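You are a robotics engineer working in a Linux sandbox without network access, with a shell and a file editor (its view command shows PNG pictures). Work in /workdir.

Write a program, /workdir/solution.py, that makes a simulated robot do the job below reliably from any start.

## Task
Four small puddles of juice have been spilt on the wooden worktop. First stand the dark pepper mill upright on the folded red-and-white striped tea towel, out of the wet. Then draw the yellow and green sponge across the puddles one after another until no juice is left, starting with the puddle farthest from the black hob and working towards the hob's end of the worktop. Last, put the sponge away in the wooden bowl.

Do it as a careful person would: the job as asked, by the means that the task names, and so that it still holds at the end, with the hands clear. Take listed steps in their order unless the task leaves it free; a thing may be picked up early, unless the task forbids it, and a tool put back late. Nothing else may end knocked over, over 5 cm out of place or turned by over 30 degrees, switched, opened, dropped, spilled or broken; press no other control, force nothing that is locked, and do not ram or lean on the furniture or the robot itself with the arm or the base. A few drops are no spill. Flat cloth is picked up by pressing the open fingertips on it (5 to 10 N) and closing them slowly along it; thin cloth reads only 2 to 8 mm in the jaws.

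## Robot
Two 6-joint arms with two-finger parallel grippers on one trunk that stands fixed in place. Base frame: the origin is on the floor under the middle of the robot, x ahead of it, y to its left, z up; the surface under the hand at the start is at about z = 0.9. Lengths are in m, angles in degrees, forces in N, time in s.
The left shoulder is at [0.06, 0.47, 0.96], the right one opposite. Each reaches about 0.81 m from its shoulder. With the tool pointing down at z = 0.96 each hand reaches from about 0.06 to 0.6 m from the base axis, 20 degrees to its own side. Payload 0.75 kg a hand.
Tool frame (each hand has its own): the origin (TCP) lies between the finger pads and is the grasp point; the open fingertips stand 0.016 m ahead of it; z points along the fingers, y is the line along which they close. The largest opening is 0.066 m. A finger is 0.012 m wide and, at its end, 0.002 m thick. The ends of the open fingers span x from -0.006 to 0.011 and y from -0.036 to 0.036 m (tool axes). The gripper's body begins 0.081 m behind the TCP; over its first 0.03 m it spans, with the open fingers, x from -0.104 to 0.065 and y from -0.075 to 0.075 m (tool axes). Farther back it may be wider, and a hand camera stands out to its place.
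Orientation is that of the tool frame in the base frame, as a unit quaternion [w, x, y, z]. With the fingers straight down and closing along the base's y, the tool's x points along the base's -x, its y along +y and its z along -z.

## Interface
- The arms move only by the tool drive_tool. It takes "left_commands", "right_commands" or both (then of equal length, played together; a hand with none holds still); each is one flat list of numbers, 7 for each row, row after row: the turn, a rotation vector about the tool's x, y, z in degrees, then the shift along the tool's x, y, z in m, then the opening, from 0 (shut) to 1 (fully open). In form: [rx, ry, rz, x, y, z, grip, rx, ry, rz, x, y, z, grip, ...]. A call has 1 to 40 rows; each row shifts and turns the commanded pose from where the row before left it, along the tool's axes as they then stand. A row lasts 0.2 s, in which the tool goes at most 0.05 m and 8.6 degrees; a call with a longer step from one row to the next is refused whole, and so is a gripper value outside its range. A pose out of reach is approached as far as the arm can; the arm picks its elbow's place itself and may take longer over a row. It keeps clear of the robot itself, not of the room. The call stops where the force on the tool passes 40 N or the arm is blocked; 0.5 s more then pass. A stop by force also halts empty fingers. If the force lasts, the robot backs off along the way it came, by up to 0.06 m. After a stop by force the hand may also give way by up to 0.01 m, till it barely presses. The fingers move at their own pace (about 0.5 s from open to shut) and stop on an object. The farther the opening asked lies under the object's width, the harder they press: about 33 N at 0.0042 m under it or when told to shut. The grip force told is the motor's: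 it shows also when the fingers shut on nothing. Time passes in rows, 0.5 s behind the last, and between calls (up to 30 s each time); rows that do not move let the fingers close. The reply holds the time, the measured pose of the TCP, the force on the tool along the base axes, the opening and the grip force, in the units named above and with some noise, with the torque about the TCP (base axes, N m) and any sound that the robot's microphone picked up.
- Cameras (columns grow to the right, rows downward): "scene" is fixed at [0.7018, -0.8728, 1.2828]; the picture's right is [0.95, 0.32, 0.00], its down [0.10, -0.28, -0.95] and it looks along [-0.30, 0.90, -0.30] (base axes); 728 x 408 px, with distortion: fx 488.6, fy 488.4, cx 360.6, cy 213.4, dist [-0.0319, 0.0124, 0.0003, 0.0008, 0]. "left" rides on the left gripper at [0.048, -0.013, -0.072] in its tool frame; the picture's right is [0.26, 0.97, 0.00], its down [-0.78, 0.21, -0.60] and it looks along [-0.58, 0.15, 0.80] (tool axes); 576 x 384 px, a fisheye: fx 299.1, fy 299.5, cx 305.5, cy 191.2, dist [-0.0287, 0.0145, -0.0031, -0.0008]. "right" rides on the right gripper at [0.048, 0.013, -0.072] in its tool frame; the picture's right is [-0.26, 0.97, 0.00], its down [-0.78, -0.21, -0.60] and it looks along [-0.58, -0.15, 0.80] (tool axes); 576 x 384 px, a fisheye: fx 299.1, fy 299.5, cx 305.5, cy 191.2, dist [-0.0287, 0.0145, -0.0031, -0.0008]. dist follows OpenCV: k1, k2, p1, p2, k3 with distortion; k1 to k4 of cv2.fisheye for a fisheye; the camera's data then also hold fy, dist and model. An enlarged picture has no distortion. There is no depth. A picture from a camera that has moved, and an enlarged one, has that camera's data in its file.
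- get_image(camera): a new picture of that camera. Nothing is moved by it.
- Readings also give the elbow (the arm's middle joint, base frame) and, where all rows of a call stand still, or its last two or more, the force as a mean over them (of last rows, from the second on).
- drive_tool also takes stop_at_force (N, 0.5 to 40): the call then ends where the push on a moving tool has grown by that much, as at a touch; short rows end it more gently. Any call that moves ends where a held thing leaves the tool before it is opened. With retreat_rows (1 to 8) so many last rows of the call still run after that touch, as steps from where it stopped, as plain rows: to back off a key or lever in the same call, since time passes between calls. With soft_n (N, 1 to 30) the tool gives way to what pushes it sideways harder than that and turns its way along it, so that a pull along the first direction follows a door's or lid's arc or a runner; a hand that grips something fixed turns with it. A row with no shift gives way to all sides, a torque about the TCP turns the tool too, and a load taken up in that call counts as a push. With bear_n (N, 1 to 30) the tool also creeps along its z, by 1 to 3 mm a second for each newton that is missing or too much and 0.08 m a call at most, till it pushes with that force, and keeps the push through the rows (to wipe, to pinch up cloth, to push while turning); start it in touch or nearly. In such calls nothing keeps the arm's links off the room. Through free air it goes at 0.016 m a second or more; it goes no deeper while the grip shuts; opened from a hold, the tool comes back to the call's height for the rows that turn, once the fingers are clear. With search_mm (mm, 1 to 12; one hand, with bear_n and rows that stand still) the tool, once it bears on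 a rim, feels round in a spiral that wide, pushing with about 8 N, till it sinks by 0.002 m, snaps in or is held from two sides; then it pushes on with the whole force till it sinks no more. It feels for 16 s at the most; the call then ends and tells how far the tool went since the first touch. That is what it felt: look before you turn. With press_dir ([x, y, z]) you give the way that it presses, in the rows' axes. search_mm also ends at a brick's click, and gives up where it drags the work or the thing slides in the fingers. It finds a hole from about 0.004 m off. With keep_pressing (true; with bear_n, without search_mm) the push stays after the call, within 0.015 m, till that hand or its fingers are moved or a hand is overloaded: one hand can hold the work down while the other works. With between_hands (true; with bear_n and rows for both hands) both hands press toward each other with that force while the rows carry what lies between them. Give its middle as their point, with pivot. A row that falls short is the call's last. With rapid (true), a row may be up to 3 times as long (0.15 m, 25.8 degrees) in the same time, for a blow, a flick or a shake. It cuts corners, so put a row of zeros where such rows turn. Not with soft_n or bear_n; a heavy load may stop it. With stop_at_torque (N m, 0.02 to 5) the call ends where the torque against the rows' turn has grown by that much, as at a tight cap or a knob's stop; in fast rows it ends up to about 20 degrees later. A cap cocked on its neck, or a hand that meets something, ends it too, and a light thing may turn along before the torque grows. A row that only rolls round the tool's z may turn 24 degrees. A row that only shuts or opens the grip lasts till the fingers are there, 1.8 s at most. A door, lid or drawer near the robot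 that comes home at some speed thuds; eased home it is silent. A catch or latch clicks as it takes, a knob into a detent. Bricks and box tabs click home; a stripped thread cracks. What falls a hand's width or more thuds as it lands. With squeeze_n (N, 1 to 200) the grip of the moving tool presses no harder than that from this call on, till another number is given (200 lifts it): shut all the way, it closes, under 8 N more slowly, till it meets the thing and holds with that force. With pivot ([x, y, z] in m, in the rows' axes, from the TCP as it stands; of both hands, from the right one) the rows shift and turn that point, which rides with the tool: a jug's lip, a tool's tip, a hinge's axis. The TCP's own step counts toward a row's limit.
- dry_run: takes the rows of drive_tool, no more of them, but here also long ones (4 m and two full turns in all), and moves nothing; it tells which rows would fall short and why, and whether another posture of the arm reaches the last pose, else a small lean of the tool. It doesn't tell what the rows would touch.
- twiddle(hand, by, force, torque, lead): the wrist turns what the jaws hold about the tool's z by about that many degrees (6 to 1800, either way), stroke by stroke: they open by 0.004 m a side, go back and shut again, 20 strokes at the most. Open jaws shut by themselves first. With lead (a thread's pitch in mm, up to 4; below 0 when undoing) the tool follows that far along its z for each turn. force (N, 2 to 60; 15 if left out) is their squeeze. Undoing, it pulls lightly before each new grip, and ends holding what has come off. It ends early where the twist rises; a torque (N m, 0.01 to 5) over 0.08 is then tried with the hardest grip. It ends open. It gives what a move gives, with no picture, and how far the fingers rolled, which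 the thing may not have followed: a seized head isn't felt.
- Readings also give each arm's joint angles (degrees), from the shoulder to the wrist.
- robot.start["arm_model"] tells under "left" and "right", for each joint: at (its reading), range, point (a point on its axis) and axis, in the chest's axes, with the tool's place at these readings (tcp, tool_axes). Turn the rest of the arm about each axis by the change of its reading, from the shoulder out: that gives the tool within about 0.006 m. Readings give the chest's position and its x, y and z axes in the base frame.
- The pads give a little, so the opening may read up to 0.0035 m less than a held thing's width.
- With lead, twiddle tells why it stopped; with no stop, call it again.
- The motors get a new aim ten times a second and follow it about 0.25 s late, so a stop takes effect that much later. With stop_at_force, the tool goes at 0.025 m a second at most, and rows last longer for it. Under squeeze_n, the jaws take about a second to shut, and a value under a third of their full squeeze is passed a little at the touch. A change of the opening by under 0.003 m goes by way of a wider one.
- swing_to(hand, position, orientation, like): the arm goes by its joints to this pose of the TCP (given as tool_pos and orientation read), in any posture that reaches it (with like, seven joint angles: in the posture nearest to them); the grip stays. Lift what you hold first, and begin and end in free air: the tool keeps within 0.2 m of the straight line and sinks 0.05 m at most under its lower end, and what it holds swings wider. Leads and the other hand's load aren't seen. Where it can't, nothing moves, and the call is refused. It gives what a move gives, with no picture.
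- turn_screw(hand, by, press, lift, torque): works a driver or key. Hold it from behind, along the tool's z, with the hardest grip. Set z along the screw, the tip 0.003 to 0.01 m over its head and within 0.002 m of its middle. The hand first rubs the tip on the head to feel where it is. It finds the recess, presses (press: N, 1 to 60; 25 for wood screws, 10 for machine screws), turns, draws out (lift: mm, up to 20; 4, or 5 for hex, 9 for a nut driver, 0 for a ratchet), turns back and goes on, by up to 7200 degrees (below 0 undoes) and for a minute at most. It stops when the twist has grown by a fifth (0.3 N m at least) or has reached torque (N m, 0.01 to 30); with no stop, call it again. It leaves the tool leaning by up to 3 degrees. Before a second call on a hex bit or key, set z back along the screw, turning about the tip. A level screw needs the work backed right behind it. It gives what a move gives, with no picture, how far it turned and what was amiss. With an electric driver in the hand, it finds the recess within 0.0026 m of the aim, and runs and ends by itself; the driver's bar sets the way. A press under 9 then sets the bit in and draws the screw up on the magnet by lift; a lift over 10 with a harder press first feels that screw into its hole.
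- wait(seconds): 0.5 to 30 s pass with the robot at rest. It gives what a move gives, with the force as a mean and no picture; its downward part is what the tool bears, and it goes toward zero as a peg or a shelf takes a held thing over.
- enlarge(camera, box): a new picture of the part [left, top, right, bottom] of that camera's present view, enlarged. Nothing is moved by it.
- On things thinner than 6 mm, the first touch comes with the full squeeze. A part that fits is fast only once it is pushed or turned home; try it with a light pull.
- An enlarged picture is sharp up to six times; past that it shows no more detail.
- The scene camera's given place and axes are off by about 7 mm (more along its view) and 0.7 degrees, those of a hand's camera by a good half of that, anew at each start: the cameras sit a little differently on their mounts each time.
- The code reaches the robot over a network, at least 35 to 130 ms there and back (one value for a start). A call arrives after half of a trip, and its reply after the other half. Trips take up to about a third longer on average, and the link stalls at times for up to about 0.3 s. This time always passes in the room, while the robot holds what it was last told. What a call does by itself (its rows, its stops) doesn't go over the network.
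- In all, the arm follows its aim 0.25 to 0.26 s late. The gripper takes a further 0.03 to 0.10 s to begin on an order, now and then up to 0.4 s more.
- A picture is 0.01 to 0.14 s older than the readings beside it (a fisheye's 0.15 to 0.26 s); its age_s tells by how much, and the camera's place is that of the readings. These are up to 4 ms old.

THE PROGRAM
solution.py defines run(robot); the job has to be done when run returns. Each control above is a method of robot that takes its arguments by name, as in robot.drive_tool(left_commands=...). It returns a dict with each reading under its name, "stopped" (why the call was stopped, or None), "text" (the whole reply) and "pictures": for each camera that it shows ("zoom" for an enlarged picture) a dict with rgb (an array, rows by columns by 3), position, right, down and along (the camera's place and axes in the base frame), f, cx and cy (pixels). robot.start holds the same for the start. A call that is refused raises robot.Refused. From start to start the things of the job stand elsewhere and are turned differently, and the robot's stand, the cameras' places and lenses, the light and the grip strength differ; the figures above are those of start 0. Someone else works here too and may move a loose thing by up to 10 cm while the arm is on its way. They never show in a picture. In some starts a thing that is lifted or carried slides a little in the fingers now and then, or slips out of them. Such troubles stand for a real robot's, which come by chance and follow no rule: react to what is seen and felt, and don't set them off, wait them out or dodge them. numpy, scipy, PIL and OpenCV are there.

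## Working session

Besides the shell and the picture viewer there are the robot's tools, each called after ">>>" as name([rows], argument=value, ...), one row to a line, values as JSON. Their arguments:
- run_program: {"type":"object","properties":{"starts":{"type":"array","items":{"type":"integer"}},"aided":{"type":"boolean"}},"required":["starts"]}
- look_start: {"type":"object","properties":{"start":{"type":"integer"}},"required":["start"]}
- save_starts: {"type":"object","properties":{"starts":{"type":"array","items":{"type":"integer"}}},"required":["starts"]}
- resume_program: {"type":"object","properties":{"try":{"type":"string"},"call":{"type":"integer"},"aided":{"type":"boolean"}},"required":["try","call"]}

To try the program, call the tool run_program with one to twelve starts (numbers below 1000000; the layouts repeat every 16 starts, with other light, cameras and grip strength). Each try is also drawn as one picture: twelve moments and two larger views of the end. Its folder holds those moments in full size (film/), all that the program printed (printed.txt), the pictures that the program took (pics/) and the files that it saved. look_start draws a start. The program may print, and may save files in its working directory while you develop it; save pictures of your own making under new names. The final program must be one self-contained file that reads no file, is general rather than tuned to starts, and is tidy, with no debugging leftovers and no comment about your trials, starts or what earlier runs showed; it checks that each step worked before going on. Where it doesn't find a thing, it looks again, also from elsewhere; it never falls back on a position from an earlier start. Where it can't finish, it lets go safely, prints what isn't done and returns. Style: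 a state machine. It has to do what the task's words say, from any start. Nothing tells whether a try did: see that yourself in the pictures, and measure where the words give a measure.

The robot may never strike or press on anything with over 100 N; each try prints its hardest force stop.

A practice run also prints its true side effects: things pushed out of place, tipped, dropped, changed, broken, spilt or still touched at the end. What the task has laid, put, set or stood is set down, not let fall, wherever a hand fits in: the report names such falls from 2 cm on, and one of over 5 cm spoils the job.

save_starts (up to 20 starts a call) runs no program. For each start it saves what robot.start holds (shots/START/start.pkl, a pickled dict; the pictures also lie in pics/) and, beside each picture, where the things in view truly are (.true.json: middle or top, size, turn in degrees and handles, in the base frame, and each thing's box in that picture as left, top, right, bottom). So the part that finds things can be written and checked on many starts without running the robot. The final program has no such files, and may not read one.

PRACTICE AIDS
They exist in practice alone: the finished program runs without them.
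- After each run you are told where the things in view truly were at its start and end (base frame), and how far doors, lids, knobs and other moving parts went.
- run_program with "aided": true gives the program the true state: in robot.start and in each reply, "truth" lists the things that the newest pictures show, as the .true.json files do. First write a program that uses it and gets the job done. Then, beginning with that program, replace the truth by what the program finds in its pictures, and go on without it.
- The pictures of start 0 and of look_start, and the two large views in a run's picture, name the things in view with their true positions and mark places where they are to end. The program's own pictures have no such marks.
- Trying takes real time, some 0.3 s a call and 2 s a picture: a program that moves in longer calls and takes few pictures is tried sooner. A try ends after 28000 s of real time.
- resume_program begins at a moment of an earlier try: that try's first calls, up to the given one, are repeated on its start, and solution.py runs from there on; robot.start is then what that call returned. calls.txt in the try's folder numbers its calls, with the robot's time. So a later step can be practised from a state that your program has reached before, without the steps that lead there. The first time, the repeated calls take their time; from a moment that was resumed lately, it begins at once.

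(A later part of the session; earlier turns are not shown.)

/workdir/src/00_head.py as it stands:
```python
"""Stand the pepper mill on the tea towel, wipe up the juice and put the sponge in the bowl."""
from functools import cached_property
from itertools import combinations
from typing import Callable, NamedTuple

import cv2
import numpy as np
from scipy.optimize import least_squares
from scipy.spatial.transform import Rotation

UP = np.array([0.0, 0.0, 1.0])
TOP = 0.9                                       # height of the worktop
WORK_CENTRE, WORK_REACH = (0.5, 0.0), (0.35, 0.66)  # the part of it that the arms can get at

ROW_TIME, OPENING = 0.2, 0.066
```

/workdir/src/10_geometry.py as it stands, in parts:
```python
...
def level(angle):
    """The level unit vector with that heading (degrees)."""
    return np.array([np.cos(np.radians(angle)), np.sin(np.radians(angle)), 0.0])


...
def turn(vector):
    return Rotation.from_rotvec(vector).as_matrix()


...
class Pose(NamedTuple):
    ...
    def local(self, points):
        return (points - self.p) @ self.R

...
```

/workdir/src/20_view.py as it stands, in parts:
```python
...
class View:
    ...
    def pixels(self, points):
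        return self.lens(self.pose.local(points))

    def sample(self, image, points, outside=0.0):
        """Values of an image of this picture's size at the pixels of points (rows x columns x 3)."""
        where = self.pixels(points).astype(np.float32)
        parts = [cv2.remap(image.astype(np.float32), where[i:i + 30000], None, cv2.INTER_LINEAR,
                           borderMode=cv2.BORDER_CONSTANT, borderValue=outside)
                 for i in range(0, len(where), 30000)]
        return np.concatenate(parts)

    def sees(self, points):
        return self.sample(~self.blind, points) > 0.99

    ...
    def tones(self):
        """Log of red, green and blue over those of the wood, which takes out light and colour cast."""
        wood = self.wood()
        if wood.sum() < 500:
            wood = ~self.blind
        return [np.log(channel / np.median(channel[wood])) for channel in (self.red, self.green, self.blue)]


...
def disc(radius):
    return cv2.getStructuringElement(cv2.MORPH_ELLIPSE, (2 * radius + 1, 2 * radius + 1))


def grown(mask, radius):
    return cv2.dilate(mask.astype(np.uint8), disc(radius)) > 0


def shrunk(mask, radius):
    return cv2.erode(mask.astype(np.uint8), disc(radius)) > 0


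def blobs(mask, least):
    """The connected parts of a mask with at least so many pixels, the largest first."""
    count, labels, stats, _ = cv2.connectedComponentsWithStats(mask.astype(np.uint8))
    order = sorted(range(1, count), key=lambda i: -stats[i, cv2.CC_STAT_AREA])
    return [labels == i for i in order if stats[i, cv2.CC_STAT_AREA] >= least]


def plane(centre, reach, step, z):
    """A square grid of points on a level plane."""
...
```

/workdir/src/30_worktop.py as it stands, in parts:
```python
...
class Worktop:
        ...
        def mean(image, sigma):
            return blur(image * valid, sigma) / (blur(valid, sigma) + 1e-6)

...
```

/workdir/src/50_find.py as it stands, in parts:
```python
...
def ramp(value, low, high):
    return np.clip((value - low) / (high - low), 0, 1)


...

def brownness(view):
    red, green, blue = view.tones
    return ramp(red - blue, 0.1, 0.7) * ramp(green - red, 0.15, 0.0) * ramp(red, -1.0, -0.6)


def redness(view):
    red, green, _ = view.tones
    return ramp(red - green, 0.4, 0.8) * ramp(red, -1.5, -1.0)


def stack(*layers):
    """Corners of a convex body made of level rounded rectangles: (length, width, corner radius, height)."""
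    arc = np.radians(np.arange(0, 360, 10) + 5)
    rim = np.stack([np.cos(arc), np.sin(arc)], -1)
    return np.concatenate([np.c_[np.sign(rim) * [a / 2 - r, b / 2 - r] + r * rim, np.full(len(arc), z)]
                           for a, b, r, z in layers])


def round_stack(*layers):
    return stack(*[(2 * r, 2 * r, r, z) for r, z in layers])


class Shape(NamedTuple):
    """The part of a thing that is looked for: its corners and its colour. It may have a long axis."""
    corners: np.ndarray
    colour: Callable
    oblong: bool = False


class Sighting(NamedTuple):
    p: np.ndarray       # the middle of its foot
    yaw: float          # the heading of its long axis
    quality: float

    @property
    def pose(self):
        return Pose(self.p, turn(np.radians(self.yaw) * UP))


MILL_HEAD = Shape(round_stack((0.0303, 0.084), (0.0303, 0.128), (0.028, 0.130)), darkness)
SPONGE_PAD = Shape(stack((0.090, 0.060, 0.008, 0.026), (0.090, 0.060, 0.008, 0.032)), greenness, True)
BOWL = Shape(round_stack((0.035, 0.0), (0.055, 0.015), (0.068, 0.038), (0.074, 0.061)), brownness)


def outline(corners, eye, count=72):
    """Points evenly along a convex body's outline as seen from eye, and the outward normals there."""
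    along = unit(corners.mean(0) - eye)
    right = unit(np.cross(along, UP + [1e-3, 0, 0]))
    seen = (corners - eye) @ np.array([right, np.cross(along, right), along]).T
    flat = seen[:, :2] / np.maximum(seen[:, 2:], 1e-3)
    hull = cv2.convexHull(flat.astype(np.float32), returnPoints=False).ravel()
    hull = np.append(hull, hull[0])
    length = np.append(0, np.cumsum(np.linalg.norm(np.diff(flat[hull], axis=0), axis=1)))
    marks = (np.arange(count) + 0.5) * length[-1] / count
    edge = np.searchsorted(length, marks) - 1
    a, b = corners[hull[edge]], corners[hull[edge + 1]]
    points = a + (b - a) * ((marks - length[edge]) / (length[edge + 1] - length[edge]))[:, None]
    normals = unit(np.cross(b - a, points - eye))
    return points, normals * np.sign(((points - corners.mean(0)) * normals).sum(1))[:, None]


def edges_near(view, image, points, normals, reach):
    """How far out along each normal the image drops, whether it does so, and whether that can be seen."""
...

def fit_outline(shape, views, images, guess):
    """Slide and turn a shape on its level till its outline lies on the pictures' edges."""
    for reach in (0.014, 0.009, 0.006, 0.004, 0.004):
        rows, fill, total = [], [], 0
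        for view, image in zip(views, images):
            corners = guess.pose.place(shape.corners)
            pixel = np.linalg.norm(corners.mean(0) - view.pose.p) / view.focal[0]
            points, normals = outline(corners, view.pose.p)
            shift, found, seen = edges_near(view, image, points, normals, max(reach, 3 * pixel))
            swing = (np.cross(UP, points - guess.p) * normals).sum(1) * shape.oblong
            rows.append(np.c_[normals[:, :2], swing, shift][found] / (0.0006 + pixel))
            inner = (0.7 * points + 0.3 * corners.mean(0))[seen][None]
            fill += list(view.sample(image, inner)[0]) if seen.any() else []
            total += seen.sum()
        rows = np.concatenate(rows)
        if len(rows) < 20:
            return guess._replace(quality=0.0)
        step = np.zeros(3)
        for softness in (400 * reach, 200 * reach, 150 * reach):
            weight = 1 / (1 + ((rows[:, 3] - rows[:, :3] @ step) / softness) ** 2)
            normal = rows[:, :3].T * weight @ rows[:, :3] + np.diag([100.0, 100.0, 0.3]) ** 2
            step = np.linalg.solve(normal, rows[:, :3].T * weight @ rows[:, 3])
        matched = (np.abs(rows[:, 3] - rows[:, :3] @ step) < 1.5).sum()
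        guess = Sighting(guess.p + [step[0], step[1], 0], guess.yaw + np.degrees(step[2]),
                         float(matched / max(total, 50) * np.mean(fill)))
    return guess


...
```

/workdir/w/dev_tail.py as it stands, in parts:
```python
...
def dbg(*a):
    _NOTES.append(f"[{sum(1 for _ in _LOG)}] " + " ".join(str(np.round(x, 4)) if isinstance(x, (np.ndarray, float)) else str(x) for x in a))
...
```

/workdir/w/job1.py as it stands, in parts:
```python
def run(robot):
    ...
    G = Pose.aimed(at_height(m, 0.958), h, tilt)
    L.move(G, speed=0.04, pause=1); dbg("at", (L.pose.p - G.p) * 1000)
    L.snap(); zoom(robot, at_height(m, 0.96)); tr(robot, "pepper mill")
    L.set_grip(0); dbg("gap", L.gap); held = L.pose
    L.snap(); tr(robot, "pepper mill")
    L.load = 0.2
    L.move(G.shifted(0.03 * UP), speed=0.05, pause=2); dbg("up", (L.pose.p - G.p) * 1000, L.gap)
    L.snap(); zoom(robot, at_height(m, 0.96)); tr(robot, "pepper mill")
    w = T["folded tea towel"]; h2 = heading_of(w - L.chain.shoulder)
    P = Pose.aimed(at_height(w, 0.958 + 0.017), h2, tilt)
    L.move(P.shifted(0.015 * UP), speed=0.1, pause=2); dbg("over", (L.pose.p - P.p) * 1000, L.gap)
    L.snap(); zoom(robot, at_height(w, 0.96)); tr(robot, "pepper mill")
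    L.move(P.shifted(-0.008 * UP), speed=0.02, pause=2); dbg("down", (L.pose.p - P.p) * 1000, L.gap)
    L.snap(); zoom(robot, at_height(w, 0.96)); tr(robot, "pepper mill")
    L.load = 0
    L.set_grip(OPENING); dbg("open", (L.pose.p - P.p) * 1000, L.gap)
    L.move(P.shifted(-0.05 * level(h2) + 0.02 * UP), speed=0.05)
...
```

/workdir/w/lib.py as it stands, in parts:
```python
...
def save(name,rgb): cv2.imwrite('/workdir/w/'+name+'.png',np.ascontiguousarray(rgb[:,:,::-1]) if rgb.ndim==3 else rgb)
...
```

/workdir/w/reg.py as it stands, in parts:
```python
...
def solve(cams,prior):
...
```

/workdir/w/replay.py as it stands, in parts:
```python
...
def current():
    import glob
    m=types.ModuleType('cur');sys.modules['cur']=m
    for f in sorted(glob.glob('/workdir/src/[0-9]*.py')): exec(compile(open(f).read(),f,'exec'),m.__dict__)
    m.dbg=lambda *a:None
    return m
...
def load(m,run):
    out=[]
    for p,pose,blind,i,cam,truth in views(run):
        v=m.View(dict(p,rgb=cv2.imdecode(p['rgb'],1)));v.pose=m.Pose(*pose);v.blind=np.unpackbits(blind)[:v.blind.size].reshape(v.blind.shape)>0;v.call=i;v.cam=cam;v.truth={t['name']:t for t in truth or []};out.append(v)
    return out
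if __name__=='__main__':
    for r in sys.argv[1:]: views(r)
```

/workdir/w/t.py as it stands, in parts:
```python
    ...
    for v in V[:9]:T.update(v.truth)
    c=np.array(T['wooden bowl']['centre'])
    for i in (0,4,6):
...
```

View /workdir/w/a.png

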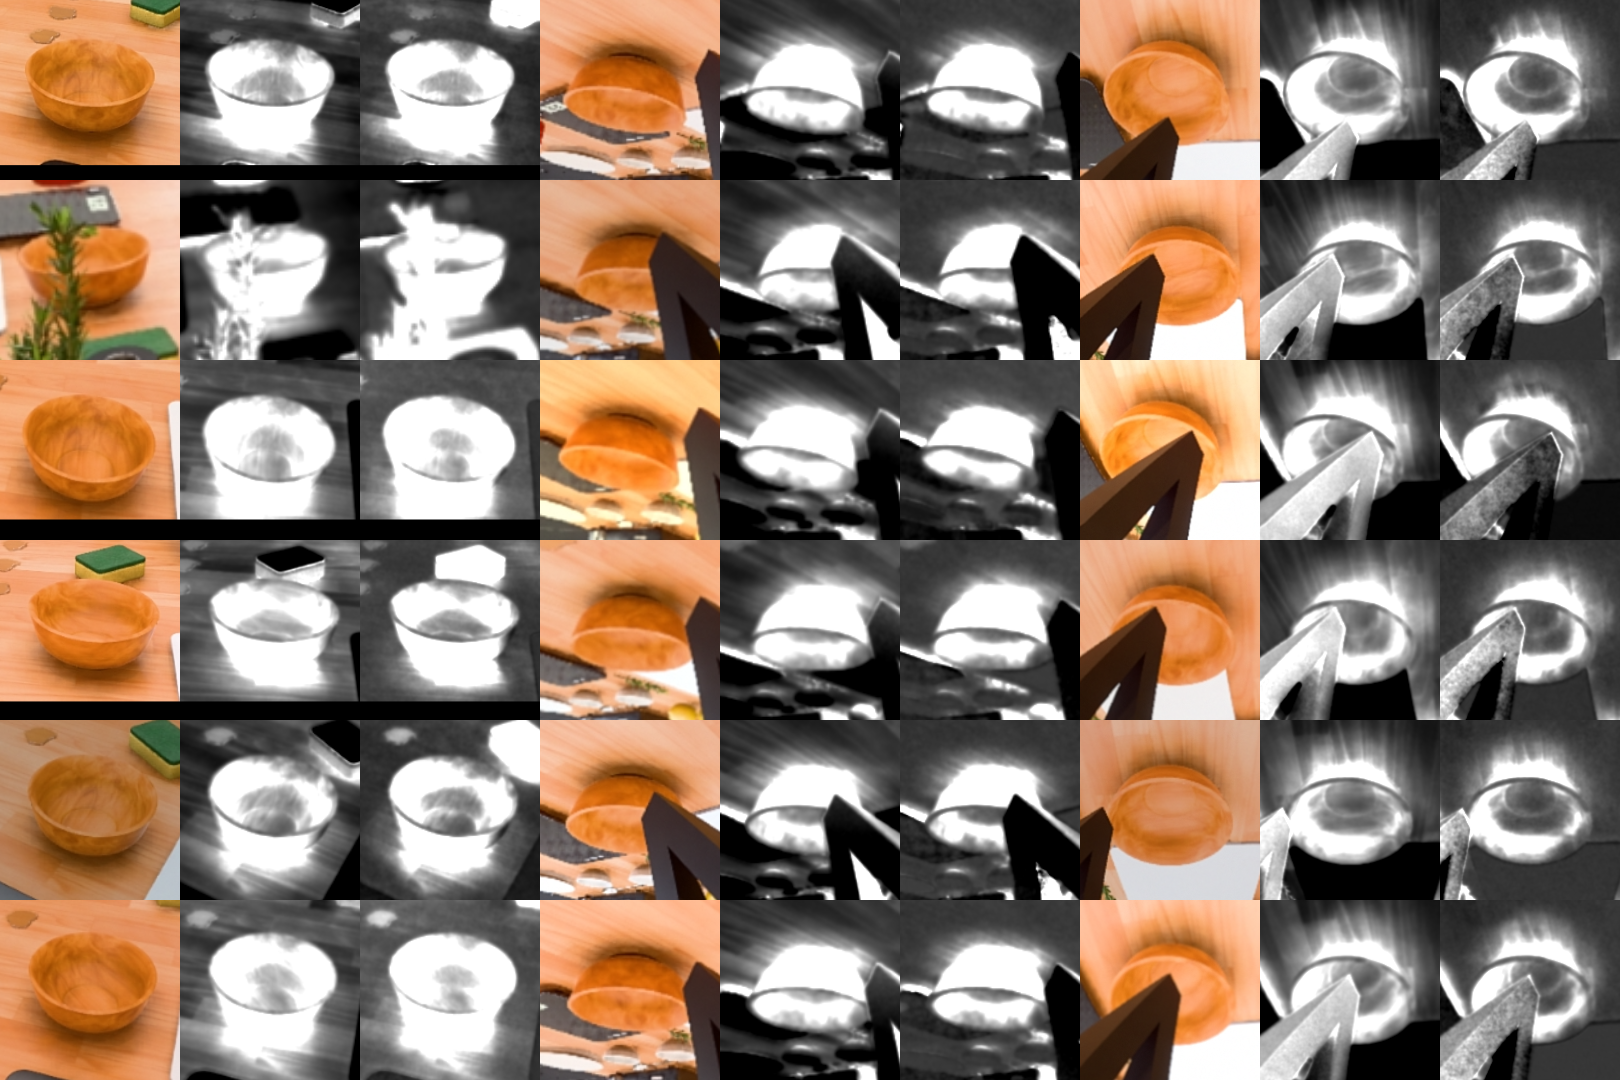

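```bash
cd /workdir && python3 - <<'E'
s=open('src/50_find.py').read()
a=s.index("def brownness");b=s.index("def stack(")
s=s[:a]+'''def brownness(view):
    red, green, blue = view.tones
    return ramp(red - blue, 0.12, 0.45) * ramp(green - red, 0.15, 0.0) * ramp(red, -1.0, -0.6)


def stripes(view):
    """Red, and the white that lies between it."""
    red, green, blue = view.tones
    redness = ramp(red - green, 0.4, 0.8) * ramp(red, -1.5, -1.0) * ramp(blue - green, -0.3, -0.05)
    whiteness = ramp(blue - red, 0.1, 0.35) * ramp(red, -0.5, -0.25)
    near = grown(shrunk(redness > 0.5, 1), 14)
    return np.minimum(1.5 * cv2.morphologyEx((redness + whiteness * near), cv2.MORPH_CLOSE, disc(2)), 1)


'''+s[b:]
a=s.index("class Shape(");b=s.index("def outline(")
s=s[:a]+'''class Shape(NamedTuple):
    """A kind of thing: the room it takes, and the corners and colour of the part that is looked for."""
    size: tuple         # length, width, corner radius, height
    corners: np.ndarray
    colour: Callable
    shaded: float = 0.0     # below this height its outline is lost in its shadow

    @property
    def round(self):
        return self.size[0] == 2 * self.size[2]


class Sighting(NamedTuple):
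    shape: Shape
    p: np.ndarray       # the middle of its foot
    yaw: float          # the heading of its long axis
    quality: float = 0.0

    @property
    def pose(self):
        return Pose(self.p, turn(np.radians(self.yaw) * UP))

    def beside(self, points):
        """How far points lie outside its footprint."""
        length, width, radius, _ = self.shape.size
        over = np.abs(self.pose.local(points)[..., :2]) - [length / 2 - radius, width / 2 - radius]
        return np.linalg.norm(np.maximum(over, 0), axis=-1) + np.minimum(over.max(-1), 0) - radius

    def clearance(self, points):
        return np.maximum(self.beside(points), points[..., 2] - self.p[2] - self.shape.size[3])


MILL = Shape((0.06, 0.06, 0.03, 0.13), round_stack((0.0298, 0.084), (0.0298, 0.128), (0.028, 0.130)), darkness)
TOWEL = Shape((0.16, 0.16, 0.005, 0.017), stack((0.16, 0.16, 0.005, 0.003), (0.156, 0.156, 0.005, 0.015)), stripes)
SPONGE = Shape((0.09, 0.06, 0.008, 0.032),
               stack((0.089, 0.059, 0.008, 0.026), (0.089, 0.059, 0.008, 0.032)), greenness)
BOWL = Shape((0.15, 0.15, 0.075, 0.062),
             round_stack((0.035, 0.0), (0.055, 0.015), (0.068, 0.038), (0.073, 0.061)), brownness, 0.035)


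'''+s[b:]
a=s.index("def fit_outline")
s=s[:a]+'''def fit_outline(guess, views, images):
    """Slide and turn a thing on its level till its outline lies on the pictures' edges."""
    shape = guess.shape
    for reach in np.geomspace(0.18 * shape.size[1] + 0.004, 0.004, 5).tolist() + [0.004]:
        rows, fill, total = [], [], 0
        for view, image in zip(views, images):
            corners = guess.pose.place(shape.corners)
            pixel = np.linalg.norm(corners.mean(0) - view.pose.p) / view.focal[0]
            points, normals = outline(corners, view.pose.p)
            shift, found, seen = edges_near(view, image, points, normals, max(reach, 3 * pixel))
            seen &= points[:, 2] - guess.p[2] > shape.shaded
            swing = (np.cross(UP, points - guess.p) * normals).sum(1) * (not shape.round)
            rows.append(np.c_[normals[:, :2], swing, shift][found & seen] / (0.0006 + pixel))
            fill += list(view.sample(image, (0.7 * points + 0.3 * corners.mean(0))[None])[0, seen])
            total += seen.sum()
        rows = np.concatenate(rows)
        if len(rows) < 15:
            return guess._replace(quality=0.0)
        step = np.zeros(3)
        for softness in (400 * reach, 200 * reach, 150 * reach):
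            weight = 1 / (1 + ((rows[:, 3] - rows[:, :3] @ step) / softness) ** 2)
            normal = rows[:, :3].T * weight @ rows[:, :3] + np.diag([100.0, 100.0, 0.3]) ** 2
            step = np.linalg.solve(normal, rows[:, :3].T * weight @ rows[:, 3])
        matched = (np.abs(rows[:, 3] - rows[:, :3] @ step) < 1.5).sum()
        guess = Sighting(shape, guess.p + [step[0], step[1], 0], guess.yaw + np.degrees(step[2]),
                         float(matched / max(total, 40) * np.mean(fill)))
    return guess


def find(shape, views, centre=WORK_CENTRE, reach=WORK_REACH, base=TOP, least=0.35):
    """The best place for a thing of this shape that stands on the level base, or None."""
    images = [shape.colour(view) for view in views]
    grid = plane(centre, reach, 0.006, base)
    middle = shape.corners.mean(0)
    radius = np.abs(shape.corners[:, 1]).max()
    core = [middle + 0.6 * radius * level(angle) for angle in range(0, 360, 60)]
    ring = [middle + 1.9 * radius * level(angle) for angle in range(0, 360, 45)]
    score, seen = np.zeros(grid.shape[:2]), np.zeros(grid.shape[:2])
    for view, image in zip(views, images):
        layers = np.dstack([image * ~view.blind, ~view.blind])
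        inside, outside = (np.mean([view.sample(layers, grid + p) for p in part], 0) for part in (core, ring))
        score += inside[..., 0] - 0.6 * outside[..., 0] * inside[..., 1]
        seen += inside[..., 1]
    score /= seen + 0.4
    peaks = (score >= cv2.dilate(score, disc(4))) & (score > 0.15)
    places = grid[peaks][np.argsort(-score[peaks])][:5]
    fits = [fit_outline(Sighting(shape, place, yaw), views, images)
            for place in places for yaw in ((0,) if shape.round else range(0, 180, 36))]
    best = max(fits, key=lambda fit: fit.quality, default=None)
    dbg("find", shape.colour.__name__, len(views), best and (best.p.round(4), round(best.yaw), round(best.quality, 2)))
    return best if best and best.quality >= least else None


def juice_in(view, grid, step):
    """Where on a level grid the worktop is yellower than the wood around, and where it is seen at all."""
    red, green, blue = view.tones
    plain = ~view.blind & (red > -0.45) & (np.abs(green - red) < 0.3) & (blue - red < 0.35)
    yellow, seen = cv2.split(view.sample(np.dstack([1.8 * green - blue - 0.8 * red, shrunk(plain, 2)]), grid))
    seen = seen > 0.99
    if not seen.any():
        return seen, seen
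    yellow = np.where(seen, yellow - np.median(yellow[seen]), 0)
    around = cv2.medianBlur(np.clip(128 + 200 * yellow, 0, 255).astype(np.uint8), 2 * int(0.045 / step) + 1)
    return binary_fill_holes(seen & (yellow - (around - 128.0) / 200 > 0.085)), seen


def find_puddles(views, things):
    """The points that each puddle covers. Juice lies flat, so different views agree on it."""
    step = 0.002
    grid = plane(WORK_CENTRE, WORK_REACH, step, TOP)
    wet, seen = np.sum([juice_in(view, grid, step) for view in views], 0)
    wet = binary_fill_holes((wet >= 2) & (wet >= 0.4 * seen))
    puddles = [grid[part] for part in blobs(grown(shrunk(wet, 3), 5) & wet, 0.0005 / step ** 2)]
    dbg("puddles", [(p.mean(0)[:2].round(3).tolist(), len(p) * 4) for p in puddles])
    return [puddle for puddle in puddles if np.ptp(puddle, axis=0).max() < 0.085
            and all(thing.beside(puddle.mean(0)) > 0.025 for thing in things)]


def juice_left(view, puddle):
    """The points about a puddle that are still wet, or None if the view does not show all of it."""
    step = 0.001
    grid = plane(puddle.mean(0), 0.08, step, TOP)
    distance = KDTree(puddle).query(grid)[0]
    wet, seen = juice_in(view, grid, step)
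    if seen[distance < 0.003].mean() < 0.95:
        return None
    return np.concatenate([grid[:0, 0]] + [grid[part] for part in blobs(wet & (distance < 0.012), 8)])


def find_hob(views):
    """The middle of the largest black patch between the worktop's two ends, or None."""
    grid = plane((0.9, 0.0), (0.6, 1.3), 0.01, TOP + 0.01)
    dark, wood, seen = np.sum([cv2.split(view.sample(np.dstack(
        [view.tones[0] < -0.7, view.wood(), np.ones_like(view.blind)]) * ~view.blind[..., None], grid))
        for view in views], 0)
    front = (wood[:40] > 0.5 * seen[:40]).mean(0) > 0.25
    black = blobs(shrunk((dark > 0.6 * seen) & (seen > 0.9) & grown(front[None], 3), 4), 20)
    dbg("black", [(grid[part].mean(0)[:2].round(2).tolist(), int(part.sum())) for part in black])
    return grid[black[0]].mean(0) if black else None


'''
open('src/50_find.py','w').write(s)
s=open('src/00_head.py').read()
s=s.replace("from scipy.optimize import least_squares\n","from scipy.ndimage import binary_fill_holes\nfrom scipy.optimize import least_squares\nfrom scipy.spatial import KDTree\n")
open('src/00_head.py','w').write(s)
E
cd w && cat > t_find.py <<'E'
from lib import *
import replay,sys,time
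m=replay.current();ims=[];m.dbg=lambda *a:print('      ',*a) if a[0]!='find' else None
np.set_printoptions(precision=3,suppress=True)
def draw(v,f):
    shape=f.shape
    pts,n=m.outline(f.pose.place(shape.corners),v.pose.p);uv=v.pixels(pts);c=uv.mean(0).astype(int);R=int(max(np.abs(uv-c).max()*1.3,20))
    M=np.array([[1,0,R-c[0]],[0,1,R-c[1]]],float)*100/R
    a=cv2.warpAffine(v.rgb,M,(200,200));b=cv2.warpAffine(np.dstack([shape.colour(v)*255]*3).astype(np.uint8),M,(200,200))
    for q in uv@M[:,:2].T+M[:,2]:
        for im in (a,b): cv2.circle(im,(int(q[0]*8),int(q[1]*8)),8,(0,200,255),-1,cv2.LINE_AA,3)
    return [a,b]
if __name__=='__main__':
  for run in sys.argv[1:]:
    V=replay.load(m,run);T={};S=[]
    for v in V[:9]:T.update(v.truth)
    for name,shape,idx in (('pepper mill',m.MILL,()),('sponge',m.SPONGE,()),('wooden bowl',m.BOWL,(0,6)),('folded tea towel',m.TOWEL,(0,8))):
        c=np.array(T[name]['centre']);t=time.time()
        f=m.find(shape,V[:9],least=0);S.append(f);print(run,name,(f.p-c)[:2]*1000,round(f.yaw%90,1),round(f.quality,2),round(time.time()-t,1),end=' | ')
        for i in idx:
            g=m.find(shape,V[i:i+1],c,0.13,least=0)
            if g: print(i,((g.p-f.p)[:2]*1000).round(1),round(g.quality,2),end=' ');ims+=draw(V[i],g)
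        print()
    P=m.find_puddles(V[1:9],S);print(len(P),m.find_hob(V[:9]))
  save('a',grid(ims[:48],8))
E
python3 t_find.py 007_start0 007_start1 007_start6 008_start14 009_start4 009_start12
```

```text
007_start0 pepper mill [-2.471 -4.184] 0.0 0.75 1.4 | 
007_start0 sponge [-3.612 -2.921] 64.6 0.9 1.4 | 
007_start0 wooden bowl [-3.345 -1.037] 0.0 0.78 1.4 | 0 [ 1.2 -2.3] 1.0 6 [ 3.5 -3.2] 0.42 
007_start0 folded tea towel [-9.32  -1.696] 89.1 0.65 3.1 | 0 [17.3  4.8] 0.61 8 [-2.   3.4] 0.55 
       puddles [([0.612, -0.014], 6568), ([0.549, -0.296], 6448), ([0.781, 0.086], 4788), ([0.631, -0.414], 2988), ([0.472, -0.059], 1732), ([0.618, 0.253], 1704), ([0.469, 0.118], 1572), ([0.471, 0.029], 1508), ([0.47, -0.152], 1328), ([0.605, -0.509], 824), ([0.736, -0.484], 644)]
       black [([1.27, -0.86], 520), ([1.0, -1.11], 303), ([0.7, -0.55], 21)]
6 [ 1.268 -0.863  0.91 ]
007_start1 pepper mill [-1.406  7.079] 0.0 0.67 1.3 | 
007_start1 sponge [-0.06   8.027] 7.0 0.79 1.1 | 
007_start1 wooden bowl [ 0.382 10.359] 0.0 0.66 1.1 | 0 [ 3.7 -7.3] 0.7 6 [-3.3  1. ] 0.68 
007_start1 folded tea towel [-10.325  -2.128] 36.7 0.53 2.3 | 0 [ 1.1 -4.8] 0.38 8 [18.4 14. ] 0.46 
       puddles [([0.61, -0.237], 7292), ([0.596, -0.051], 6428), ([0.776, 0.055], 5748), ([0.704, -0.39], 3140), ([0.74, -0.291], 2596), ([0.617, 0.204], 2468), ([0.477, -0.101], 1612), ([0.473, -0.012], 1588), ([0.473, 0.077], 1468), ([0.475, -0.193], 1320), ([0.785, 0.202], 1008)]
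       black [([1.26, -0.86], 356), ([0.7, -0.56], 73), ([1.45, -0.07], 24)]
6 [ 1.256 -0.86   0.91 ]
007_start6 pepper mill [ 2.039 -9.229] 0.0 0.63 1.1 | 
007_start6 sponge [ 0.354 -9.483] 1.6 0.85 1.0 | 
007_start6 wooden bowl [-6.85  -6.624] 0.0 0.71 1.1 | 0 [ 1.7 -0. ] 0.9 6 [-30.3  19. ] 0.61 
007_start6 folded tea towel [ 2.702 -2.065] 72.8 0.52 3.2 | 0 [-3.1  3.8] 0.49 8 [0.7 2.1] 0.67 
       puddles [([0.625, 0.048], 5148), ([0.759, 0.065], 3744), ([0.473, 0.064], 1428), ([0.472, -0.025], 1416), ([0.474, -0.115], 1328), ([0.615, 0.189], 1152), ([0.47, -0.205], 1088), ([0.628, -0.408], 1088), ([0.545, -0.377], 736), ([0.551, -0.332], 712)]
       black [([1.24, -0.86], 304), ([0.96, -1.2], 296), ([0.89, 0.87], 73), ([0.67, -0.59], 28)]
4 [ 1.242 -0.858  0.91 ]
008_start14 pepper mill [-1.512  2.163] 0.0 0.67 2.1 | 
008_start14 sponge [-0.668  2.234] 41.1 0.92 2.1 | 
008_start14 wooden bowl [-1.236  5.368] 0.0 0.7 2.0 | 0 [ 1.5 -1.4] 0.61 6 [-3.5  0.8] 0.64 
008_start14 folded tea towel [-7.017 -7.095] 53.5 0.53 7.5 | 0 [12.8 19.8] 0.34 8 [13.3 18.2] 0.7 
       puddles [([0.562, -0.263], 7412), ([0.747, -0.014], 7052), ([0.575, -0.073], 5636), ([0.818, 0.008], 3356), ([0.57, 0.147], 2636), ([0.422, 0.022], 1544), ([0.676, -0.443], 1508), ([0.423, -0.066], 1492), ([0.425, -0.248], 1160), ([0.434, -0.156], 880), ([0.745, 0.15], 872), ([0.676, -0.353], 816), ([0.713, -0.342], 760), ([0.801, 0.081], 728), ([0.709, -0.305], 672), ([0.653, -0.305], 628), ([0.593, -0.369], 532)]
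       black [([1.31, -0.96], 617), ([0.99, -1.23], 350), ([0.64, -0.61], 78)]
10 [ 1.311 -0.957  0.91 ]
009_start4 pepper mill [-0.076 -2.854] 0.0 0.73 2.0 | 
009_start4 sponge [-0.702 -2.233] 59.8 0.94 1.8 | 
009_start4 wooden bowl [-2.206 -1.47 ] 0.0 0.69 1.9 | 0 [ 2.6 -2.4] 0.84 6 [-2.8 -1.5] 0.55 
009_start4 folded tea towel [-8.557  0.234] 76.9 0.69 3.7 | 0 [6.5 2.6] 0.64 8 [1.  2.6] 0.8 
       puddles [([0.542, -0.235], 6284), ([0.736, 0.145], 6024), ([0.573, -0.05], 5272), ([0.812, 0.202], 3480), ([0.617, -0.316], 2716), ([0.424, -0.009], 1748), ([0.421, 0.169], 1552), ([0.422, 0.08], 1544), ([0.561, 0.296], 1184), ([0.425, -0.1], 1088), ([0.701, -0.386], 968), ([0.812, -0.452], 560), ([0.71, -0.267], 524)]
       black [([1.22, -0.77], 416), ([0.64, -0.48], 63), ([1.43, 0.03], 31), ([1.05, -1.16], 26)]
7 [ 1.215 -0.771  0.91 ]
009_start12 pepper mill [-2.182 -0.287] 0.0 0.71 2.3 | 
009_start12 sponge [-2.473  2.395] 14.7 0.91 1.7 | 
009_start12 wooden bowl [-3.769  4.654] 0.0 0.71 2.3 | 0 [ 3.3 -0.5] 0.92 6 [-30.2   8.1] 0.49 
009_start12 folded tea towel [ 1.637 11.487] 74.7 0.48 4.3 | 0 [-7.   3.3] 0.3 8 [-0.3  3.3] 0.57 
       puddles [([0.537, -0.279], 6776), ([0.742, 0.079], 6648), ([0.608, 0.004], 5144), ([0.822, 0.124], 2720), ([0.424, -0.055], 1636), ([0.421, 0.034], 1512), ([0.56, 0.251], 1180), ([0.602, -0.406], 1104), ([0.646, -0.37], 1068), ([0.425, -0.145], 1052), ([0.422, 0.127], 948), ([0.696, -0.315], 624), ([0.719, -0.43], 604)]
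       black [([0.97, -1.16], 489), ([1.22, -0.83], 428), ([0.63, -0.54], 45), ([1.42, -0.02], 33), ([1.48, -0.8], 21)]
9 [ 0.967 -1.157  0.91 ]
```

View /workdir/w/a.png

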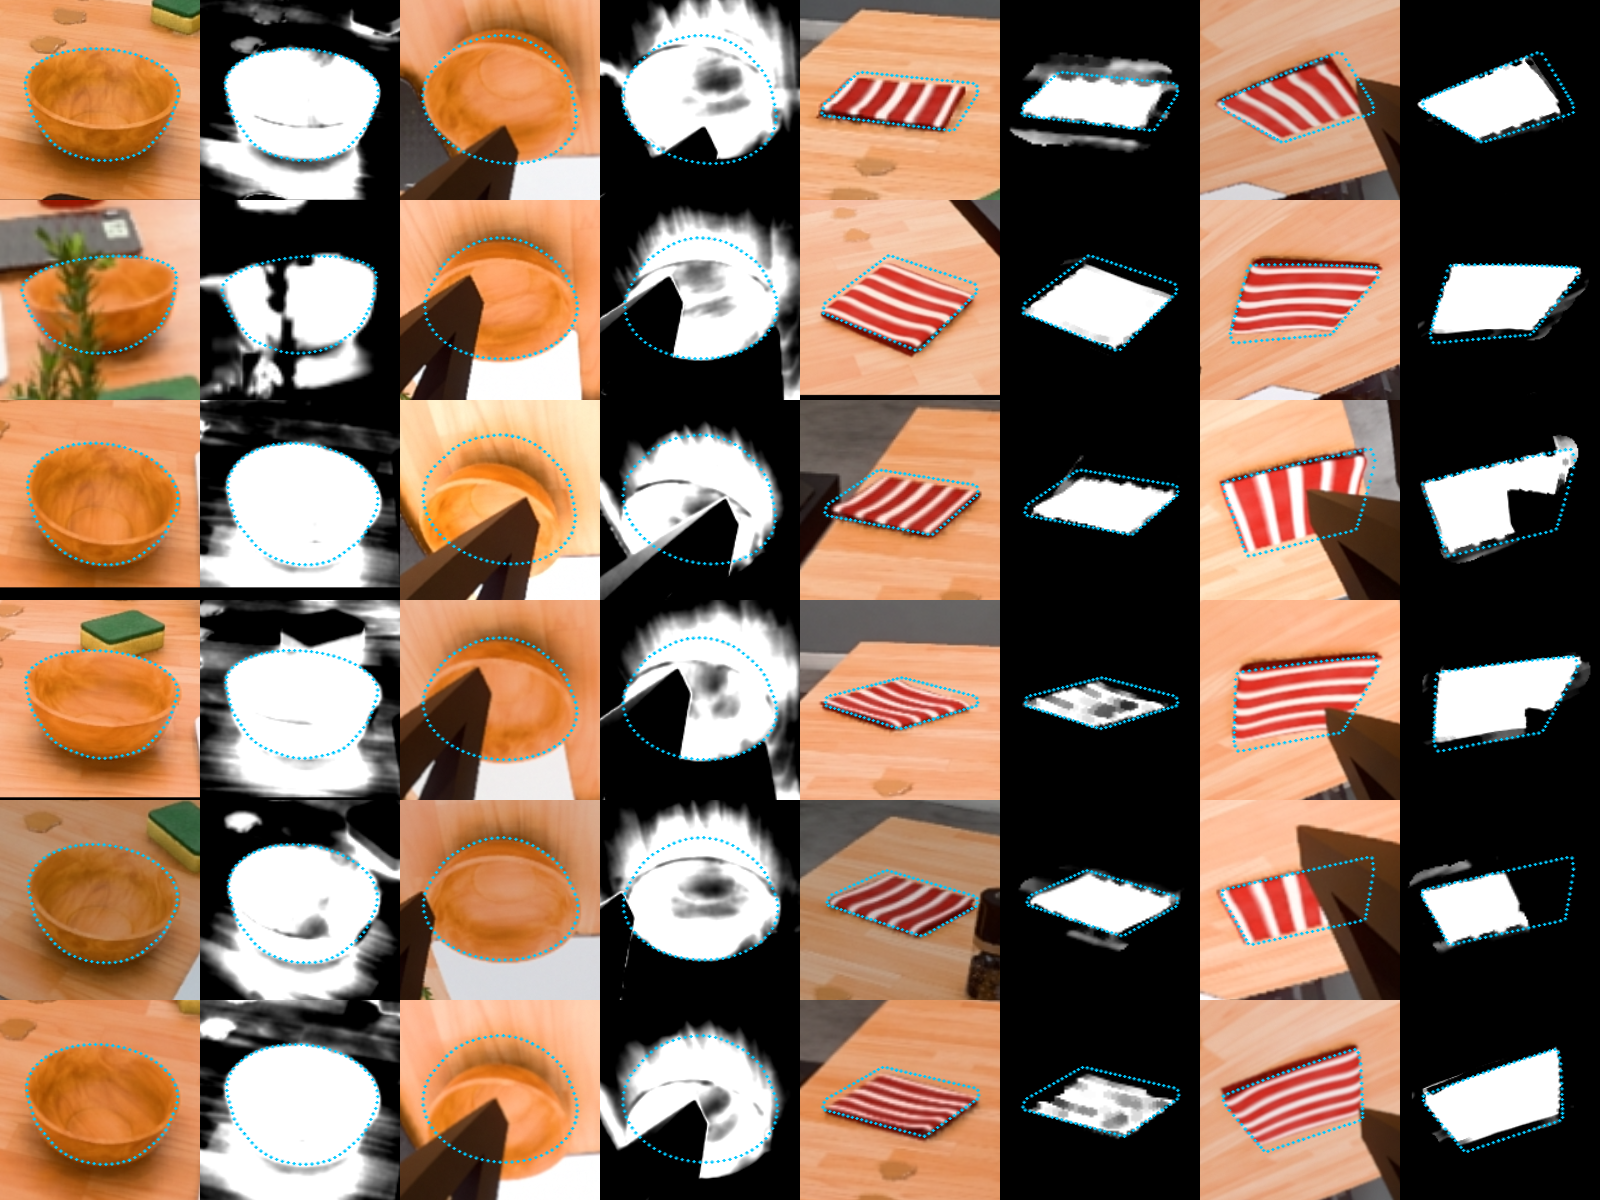

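```bash
cd /workdir && python3 - <<'E'
s=open('src/50_find.py').read()
a=s.index("def stripes");b=s.index("def stack(")
s=s[:a]+'''def stripes(view):
    """Red, and what lies between it."""
    red, green, blue = view.tones
    redness = ramp(red - green, 0.3, 0.65) * ramp(red, -1.3, -0.9) * ramp(blue - green, -0.15, 0.1)
    return cv2.morphologyEx(redness * ~view.blind, cv2.MORPH_CLOSE, disc(13))


'''+s[b:]
s=s.replace("TOWEL = Shape((0.16, 0.16, 0.005, 0.017), stack((0.16, 0.16, 0.005, 0.003), (0.156, 0.156, 0.005, 0.015)), stripes)",
"TOWEL = Shape((0.155, 0.155, 0.005, 0.017), stack((0.146, 0.146, 0.005, 0.006), (0.144, 0.144, 0.005, 0.014)), stripes)")
s=s.replace("brownness, 0.035)","brownness, 0.05)")
a=s.index("def find_puddles");b=s.index("def juice_left")
s=s[:a]+'''def find_puddles(views, things):
    """The points of each puddle, the plainest first. Views agree on it, and dry wood lies all round it."""
    step = 0.002
    grid = plane(WORK_CENTRE, WORK_REACH, step, TOP)
    wet, plain, seen = np.sum([(*juice_in(view, grid, step), view.sees(grid)) for view in views], 0)
    agreed = binary_fill_holes(shrunk(grown((wet >= 2) & (wet >= 0.25 * plain), 2), 2))
    found = []
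    for part in blobs(grown(shrunk(agreed, 3), 5) & agreed, 0.0005 / step ** 2):
        ring = grown(part, 9) & ~grown(part, 3)
        dry = (plain - wet)[ring].sum() / seen[ring].sum()
        puddle = grid[part]
        if dry > 0.7 and np.ptp(puddle, axis=0).max() < 0.085 and all(
                thing.beside(puddle.mean(0)) > 0.02 for thing in things):
            found.append((dry * plain[part].sum() / seen[part].sum(), puddle))
    dbg("puddles", [(round(s, 2), p.mean(0)[:2].round(3).tolist(), len(p) * 4) for s, p in found])
    return [puddle for _, puddle in sorted(found, key=lambda entry: -entry[0])]


'''+s[b:]
s=s.replace("grown(front[None], 3), 4)","front, 4)")
open('src/50_find.py','w').write(s)
E
cd w; python3 t_find.py 007_start0 007_start1 007_start6 008_start14 009_start4 009_start12
```

```text
007_start0 pepper mill [-2.471 -4.184] 0.0 0.75 2.1 | 
007_start0 sponge [-3.612 -2.921] 64.6 0.9 2.0 | 
007_start0 wooden bowl [-3.424 -1.468] 0.0 0.86 2.1 | 0 [ 1.4 -1.5] 0.95 6 [ 0.7 -2.7] 0.52 
007_start0 folded tea towel [-14.475  -9.096] 0.4 0.65 4.4 | 0 [18.  -4.2] 0.79 8 [-1.6 -0.2] 0.75 
       puddles [(np.float64(0.98), [0.472, -0.059], 1844), (np.float64(1.0), [0.469, 0.029], 1672), (np.float64(1.0), [0.469, 0.118], 1608), (np.float64(1.0), [0.469, -0.15], 1528)]
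       black [([1.25, -0.83], 435), ([0.7, -0.55], 21)]
4 [ 1.246 -0.834  0.91 ]
007_start1 pepper mill [-1.406  7.079] 0.0 0.67 2.1 | 
007_start1 sponge [-0.06   8.027] 7.0 0.79 1.8 | 
007_start1 wooden bowl [-0.281 10.01 ] 0.0 0.7 1.6 | 0 [ 6.1 -6.3] 0.59 6 [-1.9  1.1] 0.54 
007_start1 folded tea towel [0.569 3.348] 38.9 0.52 2.8 | 0 [-5.9  0.2] 0.55 8 [2.5 0.1] 0.54 
       puddles [(np.float64(1.0), [0.477, -0.101], 1692), (np.float64(0.98), [0.471, 0.076], 1656), (np.float64(0.99), [0.473, -0.012], 1608), (np.float64(1.0), [0.475, -0.192], 1428)]
       black [([1.26, -0.86], 353), ([0.7, -0.56], 73), ([1.45, -0.07], 24)]
4 [ 1.255 -0.859  0.91 ]
007_start6 pepper mill [ 2.039 -9.229] 0.0 0.63 1.6 | 
007_start6 sponge [ 0.354 -9.483] 1.6 0.85 1.6 | 
007_start6 wooden bowl [-6.988 -6.359] 0.0 0.78 1.9 | 0 [2.2 0.1] 0.93 6 [-28.4  17.6] 0.43 
007_start6 folded tea towel [  7.045 -12.354] 74.4 0.62 2.8 | 0 [-1.   2.1] 0.47 8 [-0.  -0.6] 0.9 
       puddles [(np.float64(1.0), [0.473, -0.114], 1540), (np.float64(1.0), [0.473, 0.064], 1468), (np.float64(0.99), [0.472, -0.025], 1448), (np.float64(1.0), [0.47, -0.204], 1216)]
       black [([1.24, -0.86], 304), ([0.96, -1.2], 296), ([0.67, -0.59], 28)]
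4 [ 1.242 -0.858  0.91 ]
008_start14 pepper mill [-1.512  2.163] 0.0 0.67 1.8 | 
008_start14 sponge [-0.668  2.234] 41.1 0.92 1.7 | 
008_start14 wooden bowl [-1.764  5.104] 0.0 0.71 1.6 | 0 [ 2.6 -0.3] 0.55 6 [-2.6  1.1] 0.54 
008_start14 folded tea towel [ 2.943 -1.162] 53.8 0.54 1.8 | 0 [-1.8 -1.3] 0.63 8 [1.7 1.5] 0.54 
       puddles [(np.float64(0.99), [0.425, -0.156], 1724), (np.float64(1.0), [0.421, 0.022], 1664), (np.float64(0.99), [0.422, -0.067], 1632), (np.float64(0.99), [0.423, -0.247], 1420)]
       black [([1.28, -0.92], 479), ([0.97, -1.19], 165), ([0.64, -0.61], 78)]
4 [ 1.281 -0.915  0.91 ]
009_start4 pepper mill [-0.076 -2.854] 0.0 0.73 1.8 | 
009_start4 sponge [-0.702 -2.233] 59.8 0.94 1.2 | 
009_start4 wooden bowl [-2.8   -1.628] 0.0 0.79 1.2 | 0 [ 4.1 -1.2] 0.9 6 [-1.8  0.3] 0.78 
009_start4 folded tea towel [-2.56  -7.091] 76.9 0.67 1.3 | 0 [3.3 0.4] 0.79 8 [-11.    2.8] 0.92 
       puddles [(np.float64(1.0), [0.424, -0.009], 1820), (np.float64(1.0), [0.421, 0.08], 1656), (np.float64(1.0), [0.421, 0.169], 1648), (np.float64(0.97), [0.421, -0.1], 1524)]
       black [([1.22, -0.77], 414), ([0.64, -0.48], 63), ([1.43, 0.03], 31)]
4 [ 1.216 -0.77   0.91 ]
009_start12 pepper mill [-2.182 -0.287] 0.0 0.71 1.2 | 
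009_start12 sponge [-2.473  2.395] 14.7 0.91 1.3 | 
009_start12 wooden bowl [-4.637  4.384] 0.0 0.83 1.2 | 0 [4.1 0.1] 0.95 6 [-2.4  1.8] 0.53 
009_start12 folded tea towel [2.495 2.108] 75.1 0.54 1.3 | 0 [ 1.4 -0.6] 0.57 8 [-1.6  2.6] 0.44 
       puddles [(np.float64(1.0), [0.423, -0.055], 1788), (np.float64(1.0), [0.42, 0.034], 1596), (np.float64(1.0), [0.42, 0.122], 1584), (np.float64(0.98), [0.421, -0.146], 1488)]
       black [([1.22, -0.83], 428), ([0.96, -1.13], 410), ([0.63, -0.54], 45), ([1.42, -0.02], 33), ([1.48, -0.8], 21)]
4 [ 1.221 -0.827  0.91 ]
```

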